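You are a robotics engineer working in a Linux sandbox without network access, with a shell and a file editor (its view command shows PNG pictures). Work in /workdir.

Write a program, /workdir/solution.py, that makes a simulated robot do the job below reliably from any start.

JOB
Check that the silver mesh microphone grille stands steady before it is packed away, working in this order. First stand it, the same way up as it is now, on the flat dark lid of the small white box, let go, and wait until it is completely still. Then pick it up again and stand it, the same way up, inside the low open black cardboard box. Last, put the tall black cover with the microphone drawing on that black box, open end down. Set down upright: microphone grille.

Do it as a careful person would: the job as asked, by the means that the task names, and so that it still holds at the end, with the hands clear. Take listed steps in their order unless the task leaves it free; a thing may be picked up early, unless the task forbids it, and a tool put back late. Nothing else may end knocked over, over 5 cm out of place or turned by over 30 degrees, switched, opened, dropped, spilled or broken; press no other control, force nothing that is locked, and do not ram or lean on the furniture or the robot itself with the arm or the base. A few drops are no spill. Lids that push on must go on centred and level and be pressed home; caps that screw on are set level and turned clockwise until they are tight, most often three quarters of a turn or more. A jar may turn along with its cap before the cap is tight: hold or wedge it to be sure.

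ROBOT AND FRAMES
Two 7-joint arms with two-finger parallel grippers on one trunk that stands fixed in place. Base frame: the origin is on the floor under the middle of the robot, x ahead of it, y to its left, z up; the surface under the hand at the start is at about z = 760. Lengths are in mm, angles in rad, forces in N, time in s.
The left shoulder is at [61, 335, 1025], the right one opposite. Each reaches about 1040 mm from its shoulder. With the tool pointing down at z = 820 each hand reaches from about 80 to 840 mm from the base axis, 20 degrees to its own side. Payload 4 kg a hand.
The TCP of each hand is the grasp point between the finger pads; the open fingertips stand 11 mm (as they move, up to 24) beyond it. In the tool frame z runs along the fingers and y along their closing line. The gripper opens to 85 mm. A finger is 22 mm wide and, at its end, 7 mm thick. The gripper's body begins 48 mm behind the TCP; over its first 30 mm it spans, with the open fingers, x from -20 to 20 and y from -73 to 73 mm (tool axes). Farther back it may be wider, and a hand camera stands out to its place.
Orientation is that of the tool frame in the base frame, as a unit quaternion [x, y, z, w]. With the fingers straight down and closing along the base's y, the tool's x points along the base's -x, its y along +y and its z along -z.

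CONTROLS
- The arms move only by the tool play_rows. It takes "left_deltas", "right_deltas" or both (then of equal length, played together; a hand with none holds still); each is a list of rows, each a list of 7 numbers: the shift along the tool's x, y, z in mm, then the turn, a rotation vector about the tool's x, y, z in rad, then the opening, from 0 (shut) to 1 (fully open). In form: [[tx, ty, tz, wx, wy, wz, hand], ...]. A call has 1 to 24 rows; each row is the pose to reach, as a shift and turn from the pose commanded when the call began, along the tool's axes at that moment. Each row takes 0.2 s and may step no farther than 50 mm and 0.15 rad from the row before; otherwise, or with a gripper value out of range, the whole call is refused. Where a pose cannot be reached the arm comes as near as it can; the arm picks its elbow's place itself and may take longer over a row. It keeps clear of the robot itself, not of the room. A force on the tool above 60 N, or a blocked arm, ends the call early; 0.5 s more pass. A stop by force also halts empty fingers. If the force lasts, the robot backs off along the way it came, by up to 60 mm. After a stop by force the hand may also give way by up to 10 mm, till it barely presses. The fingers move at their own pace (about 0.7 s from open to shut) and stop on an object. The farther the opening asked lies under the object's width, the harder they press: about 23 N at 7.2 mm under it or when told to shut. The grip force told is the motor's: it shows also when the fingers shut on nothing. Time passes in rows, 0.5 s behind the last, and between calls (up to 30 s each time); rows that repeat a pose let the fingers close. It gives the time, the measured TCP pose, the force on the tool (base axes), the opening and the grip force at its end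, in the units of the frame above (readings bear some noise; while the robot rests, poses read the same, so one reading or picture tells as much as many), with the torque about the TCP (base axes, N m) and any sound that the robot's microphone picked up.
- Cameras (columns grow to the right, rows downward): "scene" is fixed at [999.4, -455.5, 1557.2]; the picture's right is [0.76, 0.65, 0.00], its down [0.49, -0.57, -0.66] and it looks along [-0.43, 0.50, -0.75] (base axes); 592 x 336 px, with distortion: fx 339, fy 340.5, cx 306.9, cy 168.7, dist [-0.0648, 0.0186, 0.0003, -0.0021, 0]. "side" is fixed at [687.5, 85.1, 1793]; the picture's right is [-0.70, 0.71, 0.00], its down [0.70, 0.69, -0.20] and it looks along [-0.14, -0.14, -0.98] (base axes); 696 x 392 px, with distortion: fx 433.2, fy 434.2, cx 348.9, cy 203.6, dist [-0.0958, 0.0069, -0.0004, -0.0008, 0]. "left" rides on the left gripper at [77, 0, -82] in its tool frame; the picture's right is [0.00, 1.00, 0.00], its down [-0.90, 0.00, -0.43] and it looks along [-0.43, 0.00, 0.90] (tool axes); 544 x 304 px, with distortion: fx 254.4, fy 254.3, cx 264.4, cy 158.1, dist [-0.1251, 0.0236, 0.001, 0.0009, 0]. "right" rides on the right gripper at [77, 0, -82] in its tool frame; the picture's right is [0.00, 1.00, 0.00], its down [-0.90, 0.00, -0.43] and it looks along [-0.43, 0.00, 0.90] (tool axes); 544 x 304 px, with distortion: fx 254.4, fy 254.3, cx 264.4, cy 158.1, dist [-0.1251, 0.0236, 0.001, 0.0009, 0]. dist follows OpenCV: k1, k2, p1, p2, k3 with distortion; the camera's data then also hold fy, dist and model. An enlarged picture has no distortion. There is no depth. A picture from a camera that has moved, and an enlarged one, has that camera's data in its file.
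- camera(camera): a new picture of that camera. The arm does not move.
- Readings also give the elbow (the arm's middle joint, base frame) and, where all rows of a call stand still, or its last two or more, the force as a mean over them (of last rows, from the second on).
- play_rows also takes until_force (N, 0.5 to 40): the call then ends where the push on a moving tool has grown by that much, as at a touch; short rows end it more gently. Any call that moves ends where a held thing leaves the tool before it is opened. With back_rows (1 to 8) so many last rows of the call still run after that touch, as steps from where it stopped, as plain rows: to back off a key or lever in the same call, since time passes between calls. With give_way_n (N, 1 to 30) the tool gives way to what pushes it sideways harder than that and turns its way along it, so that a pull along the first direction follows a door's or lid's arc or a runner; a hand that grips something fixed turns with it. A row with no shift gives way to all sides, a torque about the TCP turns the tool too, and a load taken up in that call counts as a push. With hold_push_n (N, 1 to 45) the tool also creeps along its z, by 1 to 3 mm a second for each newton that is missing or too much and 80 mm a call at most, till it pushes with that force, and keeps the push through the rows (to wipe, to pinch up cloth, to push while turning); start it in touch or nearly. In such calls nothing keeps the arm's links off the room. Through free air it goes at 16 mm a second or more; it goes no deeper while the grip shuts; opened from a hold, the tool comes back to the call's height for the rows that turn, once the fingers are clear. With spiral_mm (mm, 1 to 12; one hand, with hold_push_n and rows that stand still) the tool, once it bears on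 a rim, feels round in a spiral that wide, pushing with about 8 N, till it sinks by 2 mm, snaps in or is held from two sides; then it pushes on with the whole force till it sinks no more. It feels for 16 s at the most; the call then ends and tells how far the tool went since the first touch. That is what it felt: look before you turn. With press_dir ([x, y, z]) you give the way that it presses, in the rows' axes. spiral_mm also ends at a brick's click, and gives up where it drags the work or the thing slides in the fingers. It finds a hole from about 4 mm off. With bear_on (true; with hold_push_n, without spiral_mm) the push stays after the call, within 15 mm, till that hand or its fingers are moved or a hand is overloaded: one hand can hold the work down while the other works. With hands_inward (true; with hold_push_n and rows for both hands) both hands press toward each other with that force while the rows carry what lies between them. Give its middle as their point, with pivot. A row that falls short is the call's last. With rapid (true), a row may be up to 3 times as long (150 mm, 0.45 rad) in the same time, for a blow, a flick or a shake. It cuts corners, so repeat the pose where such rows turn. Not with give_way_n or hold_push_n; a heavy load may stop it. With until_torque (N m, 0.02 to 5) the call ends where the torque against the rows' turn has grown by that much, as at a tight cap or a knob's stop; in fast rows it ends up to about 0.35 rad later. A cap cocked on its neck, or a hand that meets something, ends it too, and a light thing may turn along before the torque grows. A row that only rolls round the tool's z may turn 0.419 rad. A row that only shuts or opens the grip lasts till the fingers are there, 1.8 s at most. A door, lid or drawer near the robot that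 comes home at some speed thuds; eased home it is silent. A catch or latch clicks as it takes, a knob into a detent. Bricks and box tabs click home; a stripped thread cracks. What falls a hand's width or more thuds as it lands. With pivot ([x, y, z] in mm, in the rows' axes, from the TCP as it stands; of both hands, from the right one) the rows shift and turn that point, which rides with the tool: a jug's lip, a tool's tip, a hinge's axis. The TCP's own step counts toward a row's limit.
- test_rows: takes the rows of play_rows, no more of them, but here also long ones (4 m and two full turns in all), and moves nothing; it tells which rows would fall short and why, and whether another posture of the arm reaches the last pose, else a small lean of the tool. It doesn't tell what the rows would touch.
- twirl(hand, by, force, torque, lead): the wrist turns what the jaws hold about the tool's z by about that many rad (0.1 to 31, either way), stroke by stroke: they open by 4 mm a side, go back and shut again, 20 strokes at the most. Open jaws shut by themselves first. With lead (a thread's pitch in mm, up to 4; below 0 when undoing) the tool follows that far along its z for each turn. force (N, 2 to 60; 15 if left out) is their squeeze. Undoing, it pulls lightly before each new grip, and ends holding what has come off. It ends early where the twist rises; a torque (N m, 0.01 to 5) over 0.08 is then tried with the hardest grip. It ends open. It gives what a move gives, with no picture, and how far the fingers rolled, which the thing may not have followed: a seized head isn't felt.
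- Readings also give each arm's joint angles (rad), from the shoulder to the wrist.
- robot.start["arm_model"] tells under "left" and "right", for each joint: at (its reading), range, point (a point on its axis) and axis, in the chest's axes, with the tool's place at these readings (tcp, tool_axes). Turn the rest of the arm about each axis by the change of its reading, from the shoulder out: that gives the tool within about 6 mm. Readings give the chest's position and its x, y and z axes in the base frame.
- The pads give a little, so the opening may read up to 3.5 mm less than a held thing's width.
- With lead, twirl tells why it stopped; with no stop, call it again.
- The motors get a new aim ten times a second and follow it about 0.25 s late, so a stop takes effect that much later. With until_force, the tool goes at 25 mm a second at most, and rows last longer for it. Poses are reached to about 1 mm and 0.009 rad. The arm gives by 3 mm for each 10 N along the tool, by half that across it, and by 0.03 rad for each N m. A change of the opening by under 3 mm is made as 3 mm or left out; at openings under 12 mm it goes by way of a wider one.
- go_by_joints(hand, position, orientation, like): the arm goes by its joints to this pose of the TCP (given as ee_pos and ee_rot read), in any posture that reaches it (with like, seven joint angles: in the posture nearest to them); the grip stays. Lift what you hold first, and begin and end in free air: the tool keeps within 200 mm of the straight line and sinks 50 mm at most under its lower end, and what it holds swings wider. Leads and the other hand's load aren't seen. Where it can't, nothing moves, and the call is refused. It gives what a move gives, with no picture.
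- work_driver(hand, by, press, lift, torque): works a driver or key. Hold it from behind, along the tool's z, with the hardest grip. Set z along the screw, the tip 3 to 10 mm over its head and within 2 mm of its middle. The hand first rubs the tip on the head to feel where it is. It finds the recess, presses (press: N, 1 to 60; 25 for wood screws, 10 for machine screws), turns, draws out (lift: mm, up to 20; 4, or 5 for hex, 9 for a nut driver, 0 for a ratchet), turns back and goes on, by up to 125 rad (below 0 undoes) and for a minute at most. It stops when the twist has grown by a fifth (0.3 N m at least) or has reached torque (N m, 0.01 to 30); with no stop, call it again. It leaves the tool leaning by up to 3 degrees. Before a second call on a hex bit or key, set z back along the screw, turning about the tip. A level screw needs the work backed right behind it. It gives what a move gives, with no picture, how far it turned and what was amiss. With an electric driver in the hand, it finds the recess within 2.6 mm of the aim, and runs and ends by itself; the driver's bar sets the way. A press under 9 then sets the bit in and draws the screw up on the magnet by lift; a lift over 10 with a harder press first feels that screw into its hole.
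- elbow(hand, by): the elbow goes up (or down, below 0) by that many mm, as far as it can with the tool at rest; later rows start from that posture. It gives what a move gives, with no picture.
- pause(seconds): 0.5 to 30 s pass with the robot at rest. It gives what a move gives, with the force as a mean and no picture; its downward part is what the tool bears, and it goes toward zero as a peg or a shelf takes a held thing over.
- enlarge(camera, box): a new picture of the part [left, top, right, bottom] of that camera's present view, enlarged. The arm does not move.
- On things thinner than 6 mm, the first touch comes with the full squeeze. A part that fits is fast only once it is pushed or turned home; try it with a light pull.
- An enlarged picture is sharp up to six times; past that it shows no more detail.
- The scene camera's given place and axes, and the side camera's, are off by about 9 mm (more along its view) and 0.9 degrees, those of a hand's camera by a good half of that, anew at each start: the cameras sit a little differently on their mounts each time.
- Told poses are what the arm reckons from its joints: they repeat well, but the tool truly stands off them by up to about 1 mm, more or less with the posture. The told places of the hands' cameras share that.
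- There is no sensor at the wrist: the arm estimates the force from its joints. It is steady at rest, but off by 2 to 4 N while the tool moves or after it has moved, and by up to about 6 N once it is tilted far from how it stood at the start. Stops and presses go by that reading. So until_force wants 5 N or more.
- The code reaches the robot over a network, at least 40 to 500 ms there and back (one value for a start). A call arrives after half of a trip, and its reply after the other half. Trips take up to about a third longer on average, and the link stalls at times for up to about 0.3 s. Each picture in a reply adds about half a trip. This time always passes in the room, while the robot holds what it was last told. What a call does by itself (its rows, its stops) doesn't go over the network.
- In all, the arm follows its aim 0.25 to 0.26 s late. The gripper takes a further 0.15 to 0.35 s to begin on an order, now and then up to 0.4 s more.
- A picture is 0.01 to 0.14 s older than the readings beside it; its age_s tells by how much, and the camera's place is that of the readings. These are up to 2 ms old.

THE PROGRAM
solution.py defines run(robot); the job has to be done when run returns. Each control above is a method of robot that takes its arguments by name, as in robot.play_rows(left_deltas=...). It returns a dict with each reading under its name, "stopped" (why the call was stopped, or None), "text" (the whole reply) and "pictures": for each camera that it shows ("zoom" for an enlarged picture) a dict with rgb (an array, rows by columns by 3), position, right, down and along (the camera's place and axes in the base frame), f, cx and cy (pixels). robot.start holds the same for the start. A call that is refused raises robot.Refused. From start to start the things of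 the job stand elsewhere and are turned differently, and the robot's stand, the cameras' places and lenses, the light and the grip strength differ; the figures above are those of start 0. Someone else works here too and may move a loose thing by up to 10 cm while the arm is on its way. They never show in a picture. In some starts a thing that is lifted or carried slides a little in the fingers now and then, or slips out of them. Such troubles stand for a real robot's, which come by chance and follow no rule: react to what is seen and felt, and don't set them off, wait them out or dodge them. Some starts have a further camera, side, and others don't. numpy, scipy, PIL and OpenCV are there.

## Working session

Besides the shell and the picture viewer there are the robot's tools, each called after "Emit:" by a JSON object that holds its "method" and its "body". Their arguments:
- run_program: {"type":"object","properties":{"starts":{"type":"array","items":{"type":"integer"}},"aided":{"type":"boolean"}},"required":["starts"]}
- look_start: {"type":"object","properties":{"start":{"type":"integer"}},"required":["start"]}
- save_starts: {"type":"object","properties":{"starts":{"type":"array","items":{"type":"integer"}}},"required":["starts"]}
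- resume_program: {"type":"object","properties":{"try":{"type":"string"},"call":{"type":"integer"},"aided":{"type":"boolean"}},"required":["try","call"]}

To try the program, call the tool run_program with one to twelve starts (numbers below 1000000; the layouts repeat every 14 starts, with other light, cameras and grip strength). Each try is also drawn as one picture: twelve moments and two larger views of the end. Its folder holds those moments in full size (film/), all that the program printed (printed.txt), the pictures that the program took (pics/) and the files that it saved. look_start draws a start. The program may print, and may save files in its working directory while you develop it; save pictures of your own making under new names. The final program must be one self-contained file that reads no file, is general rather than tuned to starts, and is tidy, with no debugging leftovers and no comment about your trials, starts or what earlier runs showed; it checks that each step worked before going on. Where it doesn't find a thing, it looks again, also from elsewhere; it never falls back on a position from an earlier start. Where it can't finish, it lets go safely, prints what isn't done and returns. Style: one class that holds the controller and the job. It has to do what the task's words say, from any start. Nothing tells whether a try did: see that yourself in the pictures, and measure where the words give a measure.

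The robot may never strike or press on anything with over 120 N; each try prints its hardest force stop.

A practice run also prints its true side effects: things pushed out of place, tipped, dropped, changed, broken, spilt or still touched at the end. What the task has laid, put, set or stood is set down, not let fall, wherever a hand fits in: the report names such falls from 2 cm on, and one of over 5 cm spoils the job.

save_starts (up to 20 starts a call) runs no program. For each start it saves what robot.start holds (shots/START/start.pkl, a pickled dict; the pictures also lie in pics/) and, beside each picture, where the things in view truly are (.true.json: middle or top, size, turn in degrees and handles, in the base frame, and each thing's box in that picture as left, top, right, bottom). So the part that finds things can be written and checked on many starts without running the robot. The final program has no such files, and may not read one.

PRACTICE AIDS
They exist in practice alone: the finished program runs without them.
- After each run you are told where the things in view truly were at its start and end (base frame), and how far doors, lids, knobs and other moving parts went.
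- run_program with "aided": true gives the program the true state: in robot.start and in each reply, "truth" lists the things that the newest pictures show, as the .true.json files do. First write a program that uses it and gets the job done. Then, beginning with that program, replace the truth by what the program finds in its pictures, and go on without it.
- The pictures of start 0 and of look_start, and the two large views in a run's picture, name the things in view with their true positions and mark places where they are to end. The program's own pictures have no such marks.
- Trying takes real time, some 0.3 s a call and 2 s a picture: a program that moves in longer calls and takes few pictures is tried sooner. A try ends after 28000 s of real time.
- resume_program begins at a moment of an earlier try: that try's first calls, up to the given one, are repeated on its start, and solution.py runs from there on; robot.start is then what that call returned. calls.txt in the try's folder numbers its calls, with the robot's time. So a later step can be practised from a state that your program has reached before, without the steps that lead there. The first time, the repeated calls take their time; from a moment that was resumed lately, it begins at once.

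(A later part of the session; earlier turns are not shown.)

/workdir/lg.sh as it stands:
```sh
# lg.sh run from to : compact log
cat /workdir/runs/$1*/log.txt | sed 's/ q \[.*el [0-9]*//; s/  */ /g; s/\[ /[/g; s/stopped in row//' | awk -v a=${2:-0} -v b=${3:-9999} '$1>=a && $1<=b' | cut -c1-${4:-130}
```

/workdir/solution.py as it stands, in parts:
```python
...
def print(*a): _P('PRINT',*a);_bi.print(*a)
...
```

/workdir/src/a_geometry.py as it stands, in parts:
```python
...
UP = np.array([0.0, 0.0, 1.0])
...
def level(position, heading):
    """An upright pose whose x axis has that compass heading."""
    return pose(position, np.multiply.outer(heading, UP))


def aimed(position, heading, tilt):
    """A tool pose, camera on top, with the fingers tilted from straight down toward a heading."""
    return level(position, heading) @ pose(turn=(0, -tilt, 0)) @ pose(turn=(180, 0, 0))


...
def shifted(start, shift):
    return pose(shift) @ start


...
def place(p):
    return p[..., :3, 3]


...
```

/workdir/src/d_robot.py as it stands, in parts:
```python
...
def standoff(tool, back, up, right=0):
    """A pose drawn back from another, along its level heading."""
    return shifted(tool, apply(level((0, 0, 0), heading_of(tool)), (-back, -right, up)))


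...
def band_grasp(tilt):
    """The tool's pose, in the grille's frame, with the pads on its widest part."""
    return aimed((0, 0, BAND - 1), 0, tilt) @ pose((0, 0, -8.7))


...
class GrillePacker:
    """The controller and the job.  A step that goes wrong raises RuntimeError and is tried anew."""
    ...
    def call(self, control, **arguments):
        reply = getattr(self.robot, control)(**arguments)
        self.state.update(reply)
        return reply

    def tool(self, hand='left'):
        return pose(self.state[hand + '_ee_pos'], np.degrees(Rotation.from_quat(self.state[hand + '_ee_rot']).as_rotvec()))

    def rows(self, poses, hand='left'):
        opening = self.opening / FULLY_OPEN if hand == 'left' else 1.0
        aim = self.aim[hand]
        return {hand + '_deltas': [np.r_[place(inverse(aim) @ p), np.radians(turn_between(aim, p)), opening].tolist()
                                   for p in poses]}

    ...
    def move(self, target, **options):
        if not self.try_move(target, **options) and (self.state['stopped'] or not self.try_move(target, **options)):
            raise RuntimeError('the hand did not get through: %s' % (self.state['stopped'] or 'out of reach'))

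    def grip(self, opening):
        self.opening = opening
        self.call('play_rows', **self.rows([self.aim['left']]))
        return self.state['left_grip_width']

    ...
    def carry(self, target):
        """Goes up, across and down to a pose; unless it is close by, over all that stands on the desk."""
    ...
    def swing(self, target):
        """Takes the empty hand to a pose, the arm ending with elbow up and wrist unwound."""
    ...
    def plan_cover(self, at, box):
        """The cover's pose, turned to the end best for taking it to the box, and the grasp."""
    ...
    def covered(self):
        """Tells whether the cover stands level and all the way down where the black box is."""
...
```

Emit:
{"method": "resume_program", "body": {"try": "020_start40", "call": 92, "aided": true}}

```text
start 40: the program ran to its end; ended at 303 s after 149 calls; force stops 0; side effects: none; picture: runs/022_start40/film.png
truly, at the start (base frame, mm): microphone grille middle [351.0, 171.0, 787.0], turned -150.0 degrees; cable box lid middle [868.0, -38.0, 807.0], turned -112.0 degrees; microphone box top [893.0, 55.0, 764.0], turned -115.0 degrees; microphone box lid middle [482.0, -70.0, 823.0], turned 139.0 degrees; microphone box middle [893.0, 55.0, 785.0], turned -115.0 degrees; earphone case lid middle [430.0, 500.0, 779.0], turned to -0.0 degrees (shut 0.0, open 120.0); music keyboard cord middle [621.0, -37.0, 768.0]; mouse pad middle [653.0, 384.0, 761.0], turned -118.0 degrees; earphone case middle [430.0, 500.0, 766.0], turned -90.0 degrees; sticky note middle [834.0, 351.0, 1002.0], turned -112.0 degrees; high a piano key middle [681.0, 133.0, 783.0], turned to -0.0 degrees (shut 0.0, open 4.0); high g piano key middle [693.0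, 150.0, 783.0], turned to -0.0 degrees (shut 0.0, open 4.0); high b piano key middle [671.0, 113.0, 783.0], turned to -0.0 degrees (shut 0.0, open 4.0); top c piano key middle [662.0, 96.0, 783.0], turned to -0.0 degrees (shut 0.0, open 4.0); high f piano key middle [709.0, 164.0, 783.0], turned to -0.0 degrees (shut 0.0, open 4.0); computer mouse middle [685.0, 439.0, 786.0], turned -108.0 degrees
truly, at the end (base frame, mm): microphone grille middle [884.0, 61.0, 791.0], turned -114.0 degrees; cable box lid middle [868.0, -38.0, 807.0], turned -112.0 degrees; microphone box top [897.0, 55.0, 764.0], turned -115.0 degrees; microphone box lid middle [897.0, 55.0, 827.0], turned -115.0 degrees; microphone box middle [897.0, 55.0, 785.0], turned -115.0 degrees; high a piano key middle [681.0, 133.0, 783.0], turned to -0.0 degrees (shut 0.0, open 4.0); high g piano key middle [693.0, 150.0, 783.0], turned to -0.0 degrees (shut 0.0, open 4.0); high b piano key middle [671.0, 113.0, 783.0], turned to -0.0 degrees (shut 0.0, open 4.0); high f piano key middle [709.0, 164.0, 783.0], turned to -0.0 degrees (shut 0.0, open 4.0); high g sharp piano key middle [710.0, 125.0, 787.0], turned to -0.0 degrees (shut 0.0, open 4.0); high a sharp piano key middle [697.0, 108.0, 787.0], turned to -0.0 degrees (shut 0.0, open 4.0); high f sharp piano key middle [722.0, 141.0, 787.0], turned to -0.0 degrees (shut 0.0, open 4.0); high e piano key middle [720.0, 179.0, 783.0], turned to -0.0 degrees (shut 0.0, open 4.0); top c piano key middle [662.0, 96.0, 783.0], turned to -0.0 degrees (shut 0.0, open 4.0); high d piano key middle [730.0, 199.0, 783.0], turned to -0.0 degrees (shut 0.0, open 4.0); high d sharp piano key middle [746.0, 174.0, 787.0], turned to -0.0 degrees (shut 0.0,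 open 4.0)
truly, parts that move: earphone case lid turns from 0 (shut) to 120 (open) degrees: -0 at the start, -0 to -0 on the way, -0 at the end; high a piano key turns from 0 (shut) to 4 (open) degrees: -0 at the start, -0 to -0 on the way, -0 at the end; high g piano key turns from 0 (shut) to 4 (open) degrees: -0 at the start, -0 to -0 on the way, -0 at the end; high b piano key turns from 0 (shut) to 4 (open) degrees: -0 at the start, -0 to -0 on the way, -0 at the end; top c piano key turns from 0 (shut) to 4 (open) degrees: -0 at the start, -0 to -0 on the way, -0 at the end; high f piano key turns from 0 (shut) to 4 (open) degrees: -0 at the start, -0 to -0 on the way, -0 at the end; remote mute button slides from 0 (shut) to 1 (open) mm: -0 at the start, -0 to -0 on the way, -0 at the end; rack power switch turns from -11 (shut) to 11 (open) degrees: 11 at the start, 11 to 11 on the way, 11 at the end
Setback: the hand did not get through: stopped in row 5 (left hand): the held thing left the tool; the commanded pose is now the measured one
```

```bash
cd /workdir; sh lg.sh 022_start40 92 185 150 | grep -v "see black"
```

```text
 92 0.0 ===== stand_in_box
 93 146.2 play [868.1 61.5 940.5] az -25 t 55 F [-0.2, 0.2, -3.5] w 85.2 0.1 
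 94 147.6 play [797.3 87.2 940. ] az -19 t 55 F [-0.5, -0.9, -4.3] w 85.2 0.0 
 97 149.1 play [797.5 86.2 954.7] az -19 t 55 F [0.3, -1.7, -4.6] w 85.2 0.1 
 98 150.9 play [815.7 -11.1 955.4] az -26 t 55 F [0.7, -0.8, -4.5] w 85.2 0.1 
100 150.9 see grille pic 4 [875.3 11.6 810.2] err [0.3 -0.4 -1.7 0. 18. 17. ] m 0.95 0.73 0.00
101 154.0 play [822.8 7. 955.1] az 15 t 52 F [-0.1, -0.9, -4.3] w 85.2 0.0 
103 154.0 see grille pic 6 [875. 13. 810.5] err [0.2 0.2 -1.2 0. 16.7 17. ] m 1.00 0.75 0.00
104 156.9 play [775.1 4.8 955.9] az -25 t 55 F [0.2, -0.5, -4.4] w 85.2 0.0 
105 157.7 play [775.4 4.9 940.3] az -25 t 55 F [-0.9, -0.2, -4.4] w 85.2 0.1 
107 157.7 see white box pic 8 [867.1 -35.8 760. ] err [-0.9 2.2 0. -0.1 0. 0. ] m 1.00 0.53 0.00
109 159.5 play [775.4 5.5 954.8] az -25 t 55 F [1.1, -0.7, -4.2] w 85.2 0.1 
110 161.3 play [822.5 9.6 955. ] az 14 t 51 F [-0.8, -0.2, -3.9] w 85.2 0.1 
112 161.3 see grille pic 11 [874.4 13.4 809.5] err [-0.1 0.4 -2.2 0. 16.5 17. ] m 1.00 0.75 0.00
113 163.8 play [822.8 9.8 955.1] az 14 t 51 F [-0.8, -0.1, -4.1] w 66.5 0.0 
114 165.2 play [862. 19.4 886.9] az 13 t 50 F [0.7, -0.3, -4.1] w 66.5 0.0 
116 165.2 see grille pic 13 [874. 10.8 811.2] err [-0.4 -0.8 -0.9 0. 19.5 17. ] m 1.00 0.73 0.00
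117 169.1 play [870.5 20.4 837.6] az 16 t 52 F [0.0, 0.0, -4.6] w 66.5 0.1 
119 169.1 see grille pic 15 [873.3 12.3 811.3] err [-0.7 0.1 -0.6 0. 18.6 17. ] m 1.00 0.75 0.00
120 171.8 play [870.4 20.2 838. ] az 16 t 52 F [0.0, 0.0, -4.6] w 48.0 18.3 
122 173.5 play [870.6 20.5 849.8] az 16 t 52 F [-0.2, -0.5, -5.0] w 48.0 18.4 
123 173.5 load grille pic 17 [873.6 11.3 823.5] err [-1.4 0.2 -0.5 0. 18.6 18. ] shift [-0. -0. 0.] [0. 0. 0.]
124 173.5 see white box pic 18 [868.6 -34.8 760. ] err [0.6 3.2 0. -0.9 0. 0. ] m 0.25 0.65 0.00
125 175.1 play [870.5 20.2 863.3] az 16 t 52 F [0.1, 0.6, -4.3] w 48.0 18.3 
126 177.1 play [860.9 -32.3 863. ] az -23 t 56 F [0.3, 0.6, -4.6] w 43.9 0.0 STOP  5 (left hand): the held thing left the tool; the commanded pose is 
126 177.1 PRINT Setback: the hand did not get through:  5 (left hand): the held thing left the tool; the commanded pose is now the measured one
127 178.2 paus [860.9 -32.3 863.1] az -23 t 56 F [0.3, 0.5, -4.6] w 43.9 0.1 
128 179.4 play [860.9 -32.3 863.2] az -23 t 56 F [0.3, 0.5, -4.6] w 50.9 0.0 
129 180.6 play [860.8 -32.4 893.5] az -23 t 56 F [-0.5, -1.0, -6.2] w 50.9 0.0 
130 182.0 play [860.8 -32.6 893.5] az -23 t 56 F [-0.6, -1.1, -6.1] w 84.7 0.1 
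131 183.0 play [861. -32.7 940.2] az -23 t 56 F [-0.5, -0.3, -5.6] w 84.7 0.1 
132 184.6 play [796.4 86.7 940. ] az -19 t 55 F [0.5, -1.6, -5.4] w 84.7 0.0 
135 186.1 play [796.7 87.6 969.6] az -18 t 55 F [-1.3, -0.5, -4.1] w 84.7 0.0 
136 187.4 play [647.2 137. 989.7] az -18 t 55 F [0.2, -0.7, -4.9] w 84.7 0.1 
137 192.2 go_b [653.4 -68.7 990.2] az 22 t 47 F [-0.7, 0.1, -4.4] w 84.7 0.1 
138 193.8 play [824.8 0.4 954.5] az 22 t 47 F [-0.8, -0.5, -3.5] w 84.7 0.1 
140 193.8 see grille pic 22 [866.8 -35.8 811.3] err [-0.2 0.2 0.8 0. 0. 0. ] m 1.00 0.70 0.00
141 196.1 play [825. 0.4 970.1] az 22 t 47 F [-1.1, 0.2, -4.5] w 84.7 0.0 
142 197.8 play [653.8 -69.3 989.5] az 22 t 47 F [-1.3, -0.1, -3.9] w 84.7 0.1 
143 201.5 go_b [655.7 62.4 989.5] az -25 t 55 F [0.0, -0.7, -5.0] w 84.7 0.1 
144 203.1 play [815.6 -12. 955.5] az -25 t 55 F [-0.8, -0.4, -4.3] w 84.7 0.1 
146 203.1 see grille pic 24 [866.2 -36.2 811.3] err [-0.8 -0.2 0.8 0. 0. 0. ] m 1.00 0.69 0.00
147 205.8 play [815.2 -11.6 955.7] az -25 t 55 F [-0.1, -0.2, -4.4] w 48.0 0.0 
148 207.0 play [846.3 -27.3 930.9] az -25 t 55 F [-1.0, -0.9, -4.2] w 48.0 0.0 
150 207.0 see grille pic 26 [866.2 -35.9 811.3] err [-0.8 0.1 0.8 0. 0. 0. ] m 1.00 0.71 0.00
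151 210.9 play [856.2 -30.7 881. ] az -25 t 55 F [0.4, -0.4, -3.7] w 48.0 0.0 
153 210.9 see grille pic 28 [866.2 -36.1 811.3] err [-0.8 -0.1 0.8 0. 0. 0. ] m 1.00 0.72 0.00
154 213.8 play [856. -30.7 881.5] az -25 t 55 F [0.4, -0.4, -3.7] w 31.9 17.4 
156 215.2 play [855.9 -30.6 886.4] az -25 t 55 F [0.7, -0.5, -5.5] w 31.9 17.7 
157 215.2 load grille pic 30 [866.2 -36.1 816.2] err [-0.8 -0.2 0.7 0. 0.1 0. ] shift [-0. 0. 0.] [0. 0. 0.]
159 217.3 play [867.8 67.8 887. ] az -25 t 55 F [1.0, -1.4, -3.9] w 31.9 17.2 
160 217.3 load grille pic 32 [878. 62.1 816.8] err [-0.9 0.1 0.3 0. 0.1 0. ] shift [0. -0. 0.] [0. 0. 0.]
161 220.1 play [868. 66.8 844.8] az -25 t 55 F [0.4, -0.8, -3.0] w 31.9 17.2 
162 220.1 load grille pic 33 [878.3 61.2 774.6] err [-0.7 -0.8 0.1 0. 0.1 0. ] shift [0. 0. 0.] [0. 0. 0.]
163 223.0 play [869.3 66.8 834.2] az -25 t 55 F [-0.7, 0.5, -4.2] w 31.9 17.4 STOP  8 (left hand): the force on the tool changed by as much as was ask
164 223.0 load grille pic 34 [879.8 61. 764.1] err [-0.3 0.1 -0.4 0. 0.2 0. ] shift [-0. 0. -0.] [0. 0. 0.]
165 224.9 play [868.8 67. 834.1] az -25 t 55 F [-0.1, -0.5, -4.3] w 37.9 0.1 
166 226.3 play [868.7 67.3 859.3] az -25 t 55 F [-0.2, -0.3, -5.2] w 37.9 0.1 
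167 227.9 play [868.8 67.3 859.2] az -25 t 55 F [-0.2, -0.4, -5.1] w 85.2 0.1 
168 229.2 play [869.1 66.8 940.2] az -25 t 55 F [-0.4, -0.7, -4.6] w 85.2 0.1 
169 230.7 play [797.7 87.5 940.4] az -19 t 55 F [-0.3, -0.6, -4.9] w 85.2 0.1 
174 230.7 see grille pic 39 [878.6 61.6 764.1] err [-1.4 -0.4 0.6 0. 0. 0. ] m 1.00 0.78 0.00
174 230.7 ===== cover_box
175 233.5 play [797.8 87.7 940.2] az -19 t 55 F [-0.3, -0.9, -4.7] w 85.2 0.0 
178 235.0 play [797.3 87.1 969.9] az -19 t 55 F [-0.5, -0.4, -4.7] w 85.2 0.1 
179 236.3 play [648.1 137.6 990.6] az -19 t 55 F [0.7, 0.1, -4.6] w 85.2 0.1 
180 242.9 go_b [519.4 -26.1 990.9] az -131 t 55 F [2.4, -1.4, 0.4] w 85.2 0.0 
182 242.9 see cover pic 43 [481.8 -69. 760. ] err [-0.2 1. 0. -0.2 0. 0. ] m 1.00 0.72 0.00
183 244.6 play [519.5 -26.2 990.8] az -131 t 55 F [2.4, -1.4, 0.4] w 85.2 0.0 
184 245.8 play [513.6 -32.2 920.8] az -131 t 55 F [1.3, -1.1, 1.5] w 85.2 0.2 
```

```bash
cd /workdir
cat > src/x2.py <<'E'

def run(robot):
    s=GrillePacker(robot);np.set_printoptions(precision=0,suppress=True)
    s.move(aimed((420, -400, 1330), 160, -45), hand='right')
    def T(name):
        for cam in ('scene','left'):
            t=[t for t in s.call('camera',camera=cam)['truth'] if t['name']==name]
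            if t:return t[0]
    def drop(name,width,go):
        a=s.aim['left'];rows=s.rows([shifted(a,go*(i+1)/6) for i in range(6)])['left_deltas']
        for r in rows:r[6]=width/85
        s.call('play_rows',left_deltas=rows);s.aim['left']=s.tool();s.opening=width
        s.call('pause',seconds=2);w=s.state['left_grip_width'],s.state['left_grasp_force'];s.grip(85);s.move(shifted(s.aim['left'],60*UP));s.call('pause',seconds=2);t=T(name)
        print(name[11:],'w',w,t and (np.array(t['centre'])-place(a),t['tilt']));return t
    home=np.array([430,200,760.])
    for k in range(4):
        t=T('microphone grille')
        if t is None or t['tilt']>8:break
        at=level((*t['centre'][:2],t['foot_top_z'][0]),-50);g=band_grasp(45)
        s.grip(70);s.swing(standoff(at@g,10,80));s.move(at@g,step=15);s.grip(43.4)
        s.carry(level(home+(180,180,70,70)[k]*UP,-50)@g);drop('microphone grille',52,np.array([150,-60,0.]))
    s.call('camera',camera='left')
    for k in range(4):
        t=T('microphone box lid')
        if t is None or t['tilt']>8:break
        at=level((*t['centre'][:2],t['foot_top_z'][0]),t['yaw']+90);at,g=s.plan_cover(at,level((893,5,760),-25))
        s.swing(standoff(at@g,10,80));s.move(at@g,step=15);s.grip(67.5)
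        s.carry(level((470,-130,860),-40)@g);drop('microphone box lid',70.5,np.array([120,-30,0.]))
    s.call('camera',camera='left')
E
cat src/a_geometry.py src/b_shapes.py src/c_vision.py src/d_robot.py src/x2.py > solution.py
```

```text
(no output)
```

Emit:
{"method": "run_program", "body": {"starts": [0,3,9,10], "aided": true}}

```text
start 0: the program ran to its end; ended at 169 s after 100 calls; force stops 0; side effects: mic box lid was dropped, not set down; grille was dropped, not set down; picture: runs/023_start0/film.png
truly, at the start (base frame, mm): microphone grille middle [462.0, 9.0, 787.0], turned -81.0 degrees; cable box lid middle [868.0, -88.0, 807.0], turned -112.0 degrees; microphone box top [893.0, 5.0, 764.0], turned -115.0 degrees; microphone box lid middle [480.0, -93.0, 823.0], turned -113.0 degrees; microphone box middle [893.0, 5.0, 785.0], turned -115.0 degrees; top c piano key middle [662.0, 46.0, 783.0], turned to -0.0 degrees (shut 0.0, open 4.0); high b piano key middle [671.0, 63.0, 783.0], turned to -0.0 degrees (shut 0.0, open 4.0); high a piano key middle [681.0, 83.0, 783.0], turned to -0.0 degrees (shut 0.0, open 4.0); high g piano key middle [693.0, 100.0, 783.0], turned to -0.0 degrees (shut 0.0, open 4.0); music keyboard cord middle [621.0, -87.0, 768.0]; high a sharp piano key middle [697.0, 58.0, 787.0], turned to -0.0 degrees (shut 0.0, open 4.0); high f piano key middle [709.0, 114.0, 783.0], turned to -0.0 degrees (shut 0.0, open 4.0); high g sharp piano key middle [710.0, 75.0, 787.0], turned to -0.0 degrees (shut 0.0, open 4.0); high e piano key middle [720.0, 129.0, 783.0], turned to -0.0 degrees (shut 0.0, open 4.0); high f sharp piano key middle [722.0, 91.0, 787.0], turned to -0.0 degrees (shut 0.0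, open 4.0); sticky note middle [834.0, 301.0, 1002.0], turned -112.0 degrees
truly, at the end (base frame, mm): microphone grille middle [462.0, 185.0, 787.0], turned -83.0 degrees; cable box lid middle [868.0, -88.0, 807.0], turned -112.0 degrees; microphone box top [893.0, 5.0, 764.0], turned -115.0 degrees; microphone box lid middle [509.0, -223.0, 795.0], turned -132.0 degrees; microphone box middle [893.0, 5.0, 785.0], turned -115.0 degrees; music keyboard cord middle [621.0, -87.0, 768.0]; top c piano key middle [662.0, 46.0, 783.0], turned to -0.0 degrees (shut 0.0, open 4.0); high b piano key middle [671.0, 63.0, 783.0], turned to -0.0 degrees (shut 0.0, open 4.0); high a sharp piano key middle [697.0, 58.0, 787.0], turned to -0.0 degrees (shut 0.0, open 4.0); high a piano key middle [681.0, 83.0, 783.0], turned to -0.0 degrees (shut 0.0, open 4.0); high g sharp piano key middle [710.0, 75.0, 787.0], turned to -0.0 degrees (shut 0.0, open 4.0); high g piano key middle [693.0, 100.0, 783.0], turned to -0.0 degrees (shut 0.0, open 4.0); high f sharp piano key middle [722.0, 91.0, 787.0], turned to -0.0 degrees (shut 0.0, open 4.0); wooden palm rest middle [773.0, 31.0, 770.0], turned -124.0 degrees; high f piano key middle [709.0, 114.0, 783.0], turned to -0.0 degrees (shut 0.0, open 4.0); high e piano key middle [720.0, 129.0, 783.0], turned to -0.0 degrees (shut 0.0, open 4.0)
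truly, parts that move: top c piano key turns from 0 (shut) to 4 (open) degrees: -0 at the start, -0 to -0 on the way, -0 at the end; high b piano key turns from 0 (shut) to 4 (open) degrees: -0 at the start, -0 to -0 on the way, -0 at the end; high a piano key turns from 0 (shut) to 4 (open) degrees: -0 at the start, -0 to -0 on the way, -0 at the end; high g piano key turns from 0 (shut) to 4 (open) degrees: -0 at the start, -0 to -0 on the way, -0 at the end; high a sharp piano key turns from 0 (shut) to 4 (open) degrees: -0 at the start, -0 to -0 on the way, -0 at the end; high f piano key turns from 0 (shut) to 4 (open) degrees: -0 at the start, -0 to -0 on the way, -0 at the end; high g sharp piano key turns from 0 (shut) to 4 (open) degrees: -0 at the start, -0 to -0 on the way, -0 at the end; high e piano key turns from 0 (shut) to 4 (open) degrees: -0 at the start, -0 to -0 on the way, -0 at the end
grille w (52.2, 0.0) (array([  48.,  -23., -183.]), 0)
grille w (52.2, 0.2) (array([  43.,  -19., -182.]), 0)
grille w (52.5, 0.0) (array([ 40., -20., -72.]), 0)
grille w (51.4, 0.0) (array([ 36., -20., -72.]), 0)
box lid w (69.9, 5.8) (array([ 136.,  -51., -146.]), 3)
box lid w (70.3, 0.1) (array([  25.,  -25., -148.]), 0)
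box lid w (70.3, 5.5) (array([  69., -118., -176.]), 90)

start 3: the program ran to its end; ended at 71 s after 46 calls; force stops 0; side effects: mic box lid was dropped, not set down; picture: runs/023_start3/film.png
truly, at the start (base frame, mm): microphone grille middle [526.0, 42.0, 787.0], turned -144.0 degrees; cable box lid middle [868.0, -88.0, 807.0], turned -112.0 degrees; microphone box top [893.0, 5.0, 764.0], turned -115.0 degrees; microphone box lid middle [483.0, -177.0, 823.0], turned 164.0 degrees; microphone box middle [893.0, 5.0, 785.0], turned -115.0 degrees; top c piano key middle [662.0, 46.0, 783.0], turned to -0.0 degrees (shut 0.0, open 4.0); high b piano key middle [671.0, 63.0, 783.0], turned to -0.0 degrees (shut 0.0, open 4.0); high a piano key middle [681.0, 83.0, 783.0], turned to -0.0 degrees (shut 0.0, open 4.0); music keyboard cord middle [621.0, -87.0, 768.0]; high g piano key middle [693.0, 100.0, 783.0], turned to -0.0 degrees (shut 0.0, open 4.0); high a sharp piano key middle [697.0, 58.0, 787.0], turned to -0.0 degrees (shut 0.0, open 4.0); high f piano key middle [709.0, 114.0, 783.0], turned to -0.0 degrees (shut 0.0, open 4.0); high g sharp piano key middle [710.0, 75.0, 787.0], turned to -0.0 degrees (shut 0.0, open 4.0); high e piano key middle [720.0, 129.0, 783.0], turned to -0.0 degrees (shut 0.0, open 4.0); high f sharp piano key middle [722.0, 91.0, 787.0], turned to -0.0 degrees (shut 0.0, open 4.0); high d piano key middle [730.0, 149.0, 783.0], turned to -0.0 degrees (shut 0.0, open 4.0)
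truly, at the end (base frame, mm): microphone grille middle [393.0, 147.0, 787.0], turned 4.0 degrees; cable box lid middle [868.0, -88.0, 807.0], turned -112.0 degrees; microphone box top [893.0, 5.0, 764.0], turned -115.0 degrees; microphone box lid middle [507.0, -213.0, 795.0], turned -93.0 degrees; microphone box middle [893.0, 5.0, 785.0], turned -115.0 degrees; music keyboard cord middle [622.0, -87.0, 768.0]; top c piano key middle [662.0, 46.0, 783.0], turned to -0.0 degrees (shut 0.0, open 4.0); high b piano key middle [671.0, 63.0, 783.0], turned to -0.0 degrees (shut 0.0, open 4.0); high a sharp piano key middle [697.0, 58.0, 787.0], turned to -0.0 degrees (shut 0.0, open 4.0); high a piano key middle [681.0, 83.0, 783.0], turned to -0.0 degrees (shut 0.0, open 4.0); high g sharp piano key middle [710.0, 75.0, 787.0], turned to -0.0 degrees (shut 0.0, open 4.0); high g piano key middle [693.0, 100.0, 783.0], turned to -0.0 degrees (shut 0.0, open 4.0); high f sharp piano key middle [722.0, 91.0, 787.0], turned to -0.0 degrees (shut 0.0, open 4.0); wooden palm rest middle [773.0, 31.0, 770.0], turned -124.0 degrees; high f piano key middle [709.0, 114.0, 783.0], turned to -0.0 degrees (shut 0.0, open 4.0); high e piano key middle [720.0, 129.0, 783.0], turned to -0.0 degrees (shut 0.0, open 4.0)
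truly, parts that move: top c piano key turns from 0 (shut) to 4 (open) degrees: -0 at the start, -0 to -0 on the way, -0 at the end; high b piano key turns from 0 (shut) to 4 (open) degrees: -0 at the start, -0 to -0 on the way, -0 at the end; high a piano key turns from 0 (shut) to 4 (open) degrees: -0 at the start, -0 to -0 on the way, -0 at the end; high g piano key turns from 0 (shut) to 4 (open) degrees: -0 at the start, -0 to -0 on the way, -0 at the end; high a sharp piano key turns from 0 (shut) to 4 (open) degrees: -0 at the start, -0 to -0 on the way, -0 at the end; high f piano key turns from 0 (shut) to 4 (open) degrees: -0 at the start, -0 to -0 on the way, -0 at the end; high g sharp piano key turns from 0 (shut) to 4 (open) degrees: -0 at the start, -0 to -0 on the way, -0 at the end; high e piano key turns from 0 (shut) to 4 (open) degrees: -0 at the start, -0 to -0 on the way, -0 at the end
grille w (52.5, 0.1) (array([ 151., -106., -183.]), 0)
grille w (51.9, 0.0) (array([ -33.,  -58., -183.]), 180)
box lid w (70.5, 5.5) (array([  66., -108., -176.]), 90)

start 9: the program crashed; ended at 15 s after 8 calls; force stops 0; side effects: none; picture: runs/023_start9/film.png
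truly, at the start (base frame, mm): microphone grille middle [411.0, 166.0, 787.0], turned 38.0 degrees; cable box lid middle [868.0, -88.0, 807.0], turned -112.0 degrees; microphone box top [893.0, 5.0, 764.0], turned -115.0 degrees; microphone box lid middle [473.0, -135.0, 823.0], turned 152.0 degrees; microphone box middle [893.0, 5.0, 785.0], turned -115.0 degrees; music keyboard cord middle [621.0, -87.0, 768.0]; top c piano key middle [662.0, 46.0, 783.0], turned to -0.0 degrees (shut 0.0, open 4.0); high b piano key middle [671.0, 63.0, 783.0], turned to -0.0 degrees (shut 0.0, open 4.0); high a sharp piano key middle [697.0, 58.0, 787.0], turned to -0.0 degrees (shut 0.0, open 4.0); high a piano key middle [681.0, 83.0, 783.0], turned to -0.0 degrees (shut 0.0, open 4.0); high g sharp piano key middle [710.0, 75.0, 787.0], turned to -0.0 degrees (shut 0.0, open 4.0); high g piano key middle [693.0, 100.0, 783.0], turned to -0.0 degrees (shut 0.0, open 4.0); high f sharp piano key middle [722.0, 91.0, 787.0], turned to -0.0 degrees (shut 0.0, open 4.0); wooden palm rest middle [773.0, 31.0, 770.0], turned -124.0 degrees; high f piano key middle [709.0, 114.0, 783.0], turned to -0.0 degrees (shut 0.0, open 4.0); sticky note middle [834.0, 301.0, 1002.0], turned -112.0 degrees
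truly, at the end (base frame, mm): microphone grille middle [411.0, 166.0, 787.0], turned 38.0 degrees; cable box lid middle [868.0, -88.0, 807.0], turned -112.0 degrees; microphone box top [893.0, 5.0, 764.0], turned -115.0 degrees; microphone box lid middle [473.0, -135.0, 823.0], turned 152.0 degrees; microphone box middle [893.0, 5.0, 785.0], turned -115.0 degrees; earphone case lid middle [430.0, 450.0, 779.0], turned to -0.0 degrees (shut 0.0, open 120.0); earphone case middle [430.0, 450.0, 766.0], turned -90.0 degrees; top c piano key middle [662.0, 46.0, 783.0], turned to -0.0 degrees (shut 0.0, open 4.0); high b piano key middle [671.0, 63.0, 783.0], turned to -0.0 degrees (shut 0.0, open 4.0); high a piano key middle [681.0, 83.0, 783.0], turned to -0.0 degrees (shut 0.0, open 4.0); high g piano key middle [693.0, 100.0, 783.0], turned to -0.0 degrees (shut 0.0, open 4.0); mouse pad middle [653.0, 334.0, 761.0], turned -118.0 degrees; high f piano key middle [709.0, 114.0, 783.0], turned to -0.0 degrees (shut 0.0, open 4.0); high a sharp piano key middle [697.0, 58.0, 787.0], turned to -0.0 degrees (shut 0.0, open 4.0); high e piano key middle [720.0, 129.0, 783.0], turned to -0.0 degrees (shut 0.0, open 4.0); high g sharp piano key middle [710.0, 75.0, 787.0], turned to -0.0 degrees (shut 0.0, open 4.0)
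truly, parts that move: top c piano key turns from 0 (shut) to 4 (open) degrees: -0 at the start, -0 to -0 on the way, -0 at the end; high b piano key turns from 0 (shut) to 4 (open) degrees: -0 at the start, -0 to -0 on the way, -0 at the end; high a sharp piano key turns from 0 (shut) to 4 (open) degrees: -0 at the start, -0 to -0 on the way, -0 at the end; high a piano key turns from 0 (shut) to 4 (open) degrees: -0 at the start, -0 to -0 on the way, -0 at the end; high g sharp piano key turns from 0 (shut) to 4 (open) degrees: -0 at the start, -0 to -0 on the way, -0 at the end; high g piano key turns from 0 (shut) to 4 (open) degrees: -0 at the start, -0 to -0 on the way, -0 at the end; high f sharp piano key turns from 0 (shut) to 4 (open) degrees: -0 at the start, -0 to -0 on the way, -0 at the end; high f piano key turns from 0 (shut) to 4 (open) degrees: -0 at the start, -0 to -0 on the way, -0 at the end
Traceback (most recent call last):
  File "solution.py", line 980, in run
    s.grip(70);s.swing(standoff(at@g,10,80));s.move(at@g,step=15);s.grip(43.4)
               ~~~~~~~^^^^^^^^^^^^^^^^^^^^^^
  File "solution.py", line 561, in swing
    self.move(target)
    ~~~~~~~~~^^^^^^^^
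  File "solution.py", line 521, in move
    raise RuntimeError('the hand did not get through: %s' % (self.state['stopped'] or 'out of reach'))
RuntimeError: the hand did not get through: out of reach

start 10: the program crashed; ended at 21 s after 8 calls; force stops 0; side effects: none; picture: runs/023_start10/film.png
truly, at the start (base frame, mm): microphone grille middle [384.0, 81.0, 787.0], turned 144.0 degrees; cable box lid middle [868.0, -138.0, 807.0], turned -112.0 degrees; microphone box top [893.0, -45.0, 764.0], turned -115.0 degrees; microphone box lid middle [485.0, -84.0, 823.0], turned -8.0 degrees; microphone box middle [893.0, -45.0, 785.0], turned -115.0 degrees; music keyboard cord middle [621.0, -137.0, 768.0]; sticky note middle [834.0, 251.0, 1002.0], turned -112.0 degrees; high b piano key middle [671.0, 13.0, 783.0], turned to -0.0 degrees (shut 0.0, open 4.0); high a piano key middle [681.0, 33.0, 783.0], turned to -0.0 degrees (shut 0.0, open 4.0); top c piano key middle [662.0, -4.0, 783.0], turned to -0.0 degrees (shut 0.0, open 4.0); earphone case lid middle [430.0, 400.0, 779.0], turned to -0.0 degrees (shut 0.0, open 120.0); high g piano key middle [693.0, 50.0, 783.0], turned to -0.0 degrees (shut 0.0, open 4.0); high f piano key middle [709.0, 64.0, 783.0], turned to -0.0 degrees (shut 0.0, open 4.0); high a sharp piano key middle [697.0, 8.0, 787.0], turned to -0.0 degrees (shut 0.0, open 4.0)
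truly, at the end (base frame, mm): microphone grille middle [384.0, 81.0, 787.0], turned 144.0 degrees; cable box lid middle [868.0, -138.0, 807.0], turned -112.0 degrees; microphone box top [893.0, -45.0, 764.0], turned -115.0 degrees; microphone box lid middle [485.0, -84.0, 823.0], turned -8.0 degrees; microphone box middle [893.0, -45.0, 785.0], turned -115.0 degrees; top c piano key middle [662.0, -4.0, 783.0], turned to -0.0 degrees (shut 0.0, open 4.0); high b piano key middle [671.0, 13.0, 783.0], turned to -0.0 degrees (shut 0.0, open 4.0); high a piano key middle [681.0, 33.0, 783.0], turned to -0.0 degrees (shut 0.0, open 4.0); earphone case lid middle [430.0, 400.0, 779.0], turned to -0.0 degrees (shut 0.0, open 120.0); high g piano key middle [693.0, 50.0, 783.0], turned to -0.0 degrees (shut 0.0, open 4.0); earphone case middle [430.0, 400.0, 766.0], turned -90.0 degrees; high a sharp piano key middle [697.0, 8.0, 787.0], turned to -0.0 degrees (shut 0.0, open 4.0); high f piano key middle [709.0, 64.0, 783.0], turned to -0.0 degrees (shut 0.0, open 4.0); high g sharp piano key middle [710.0, 25.0, 787.0], turned to -0.0 degrees (shut 0.0, open 4.0); music keyboard cord middle [621.0, -137.0, 768.0]; high e piano key middle [720.0, 79.0, 783.0], turned to -0.0 degrees (shut 0.0, open 4.0)
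truly, parts that move: high b piano key turns from 0 (shut) to 4 (open) degrees: -0 at the start, -0 to -0 on the way, -0 at the end; high a piano key turns from 0 (shut) to 4 (open) degrees: -0 at the start, -0 to -0 on the way, -0 at the end; top c piano key turns from 0 (shut) to 4 (open) degrees: -0 at the start, -0 to -0 on the way, -0 at the end; earphone case lid turns from 0 (shut) to 120 (open) degrees: -0 at the start, -0 to -0 on the way, -0 at the end; high g piano key turns from 0 (shut) to 4 (open) degrees: -0 at the start, -0 to -0 on the way, -0 at the end; high f piano key turns from 0 (shut) to 4 (open) degrees: -0 at the start, -0 to -0 on the way, -0 at the end; high a sharp piano key turns from 0 (shut) to 4 (open) degrees: -0 at the start, -0 to -0 on the way, -0 at the end; high g sharp piano key turns from 0 (shut) to 4 (open) degrees: -0 at the start, -0 to -0 on the way, -0 at the end
Traceback (most recent call last):
  File "solution.py", line 980, in run
    s.grip(70);s.swing(standoff(at@g,10,80));s.move(at@g,step=15);s.grip(43.4)
               ~~~~~~~^^^^^^^^^^^^^^^^^^^^^^
  File "solution.py", line 561, in swing
    self.move(target)
    ~~~~~~~~~^^^^^^^^
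  File "solution.py", line 521, in move
    raise RuntimeError('the hand did not get through: %s' % (self.state['stopped'] or 'out of reach'))
RuntimeError: the hand did not get through: out of reach
```

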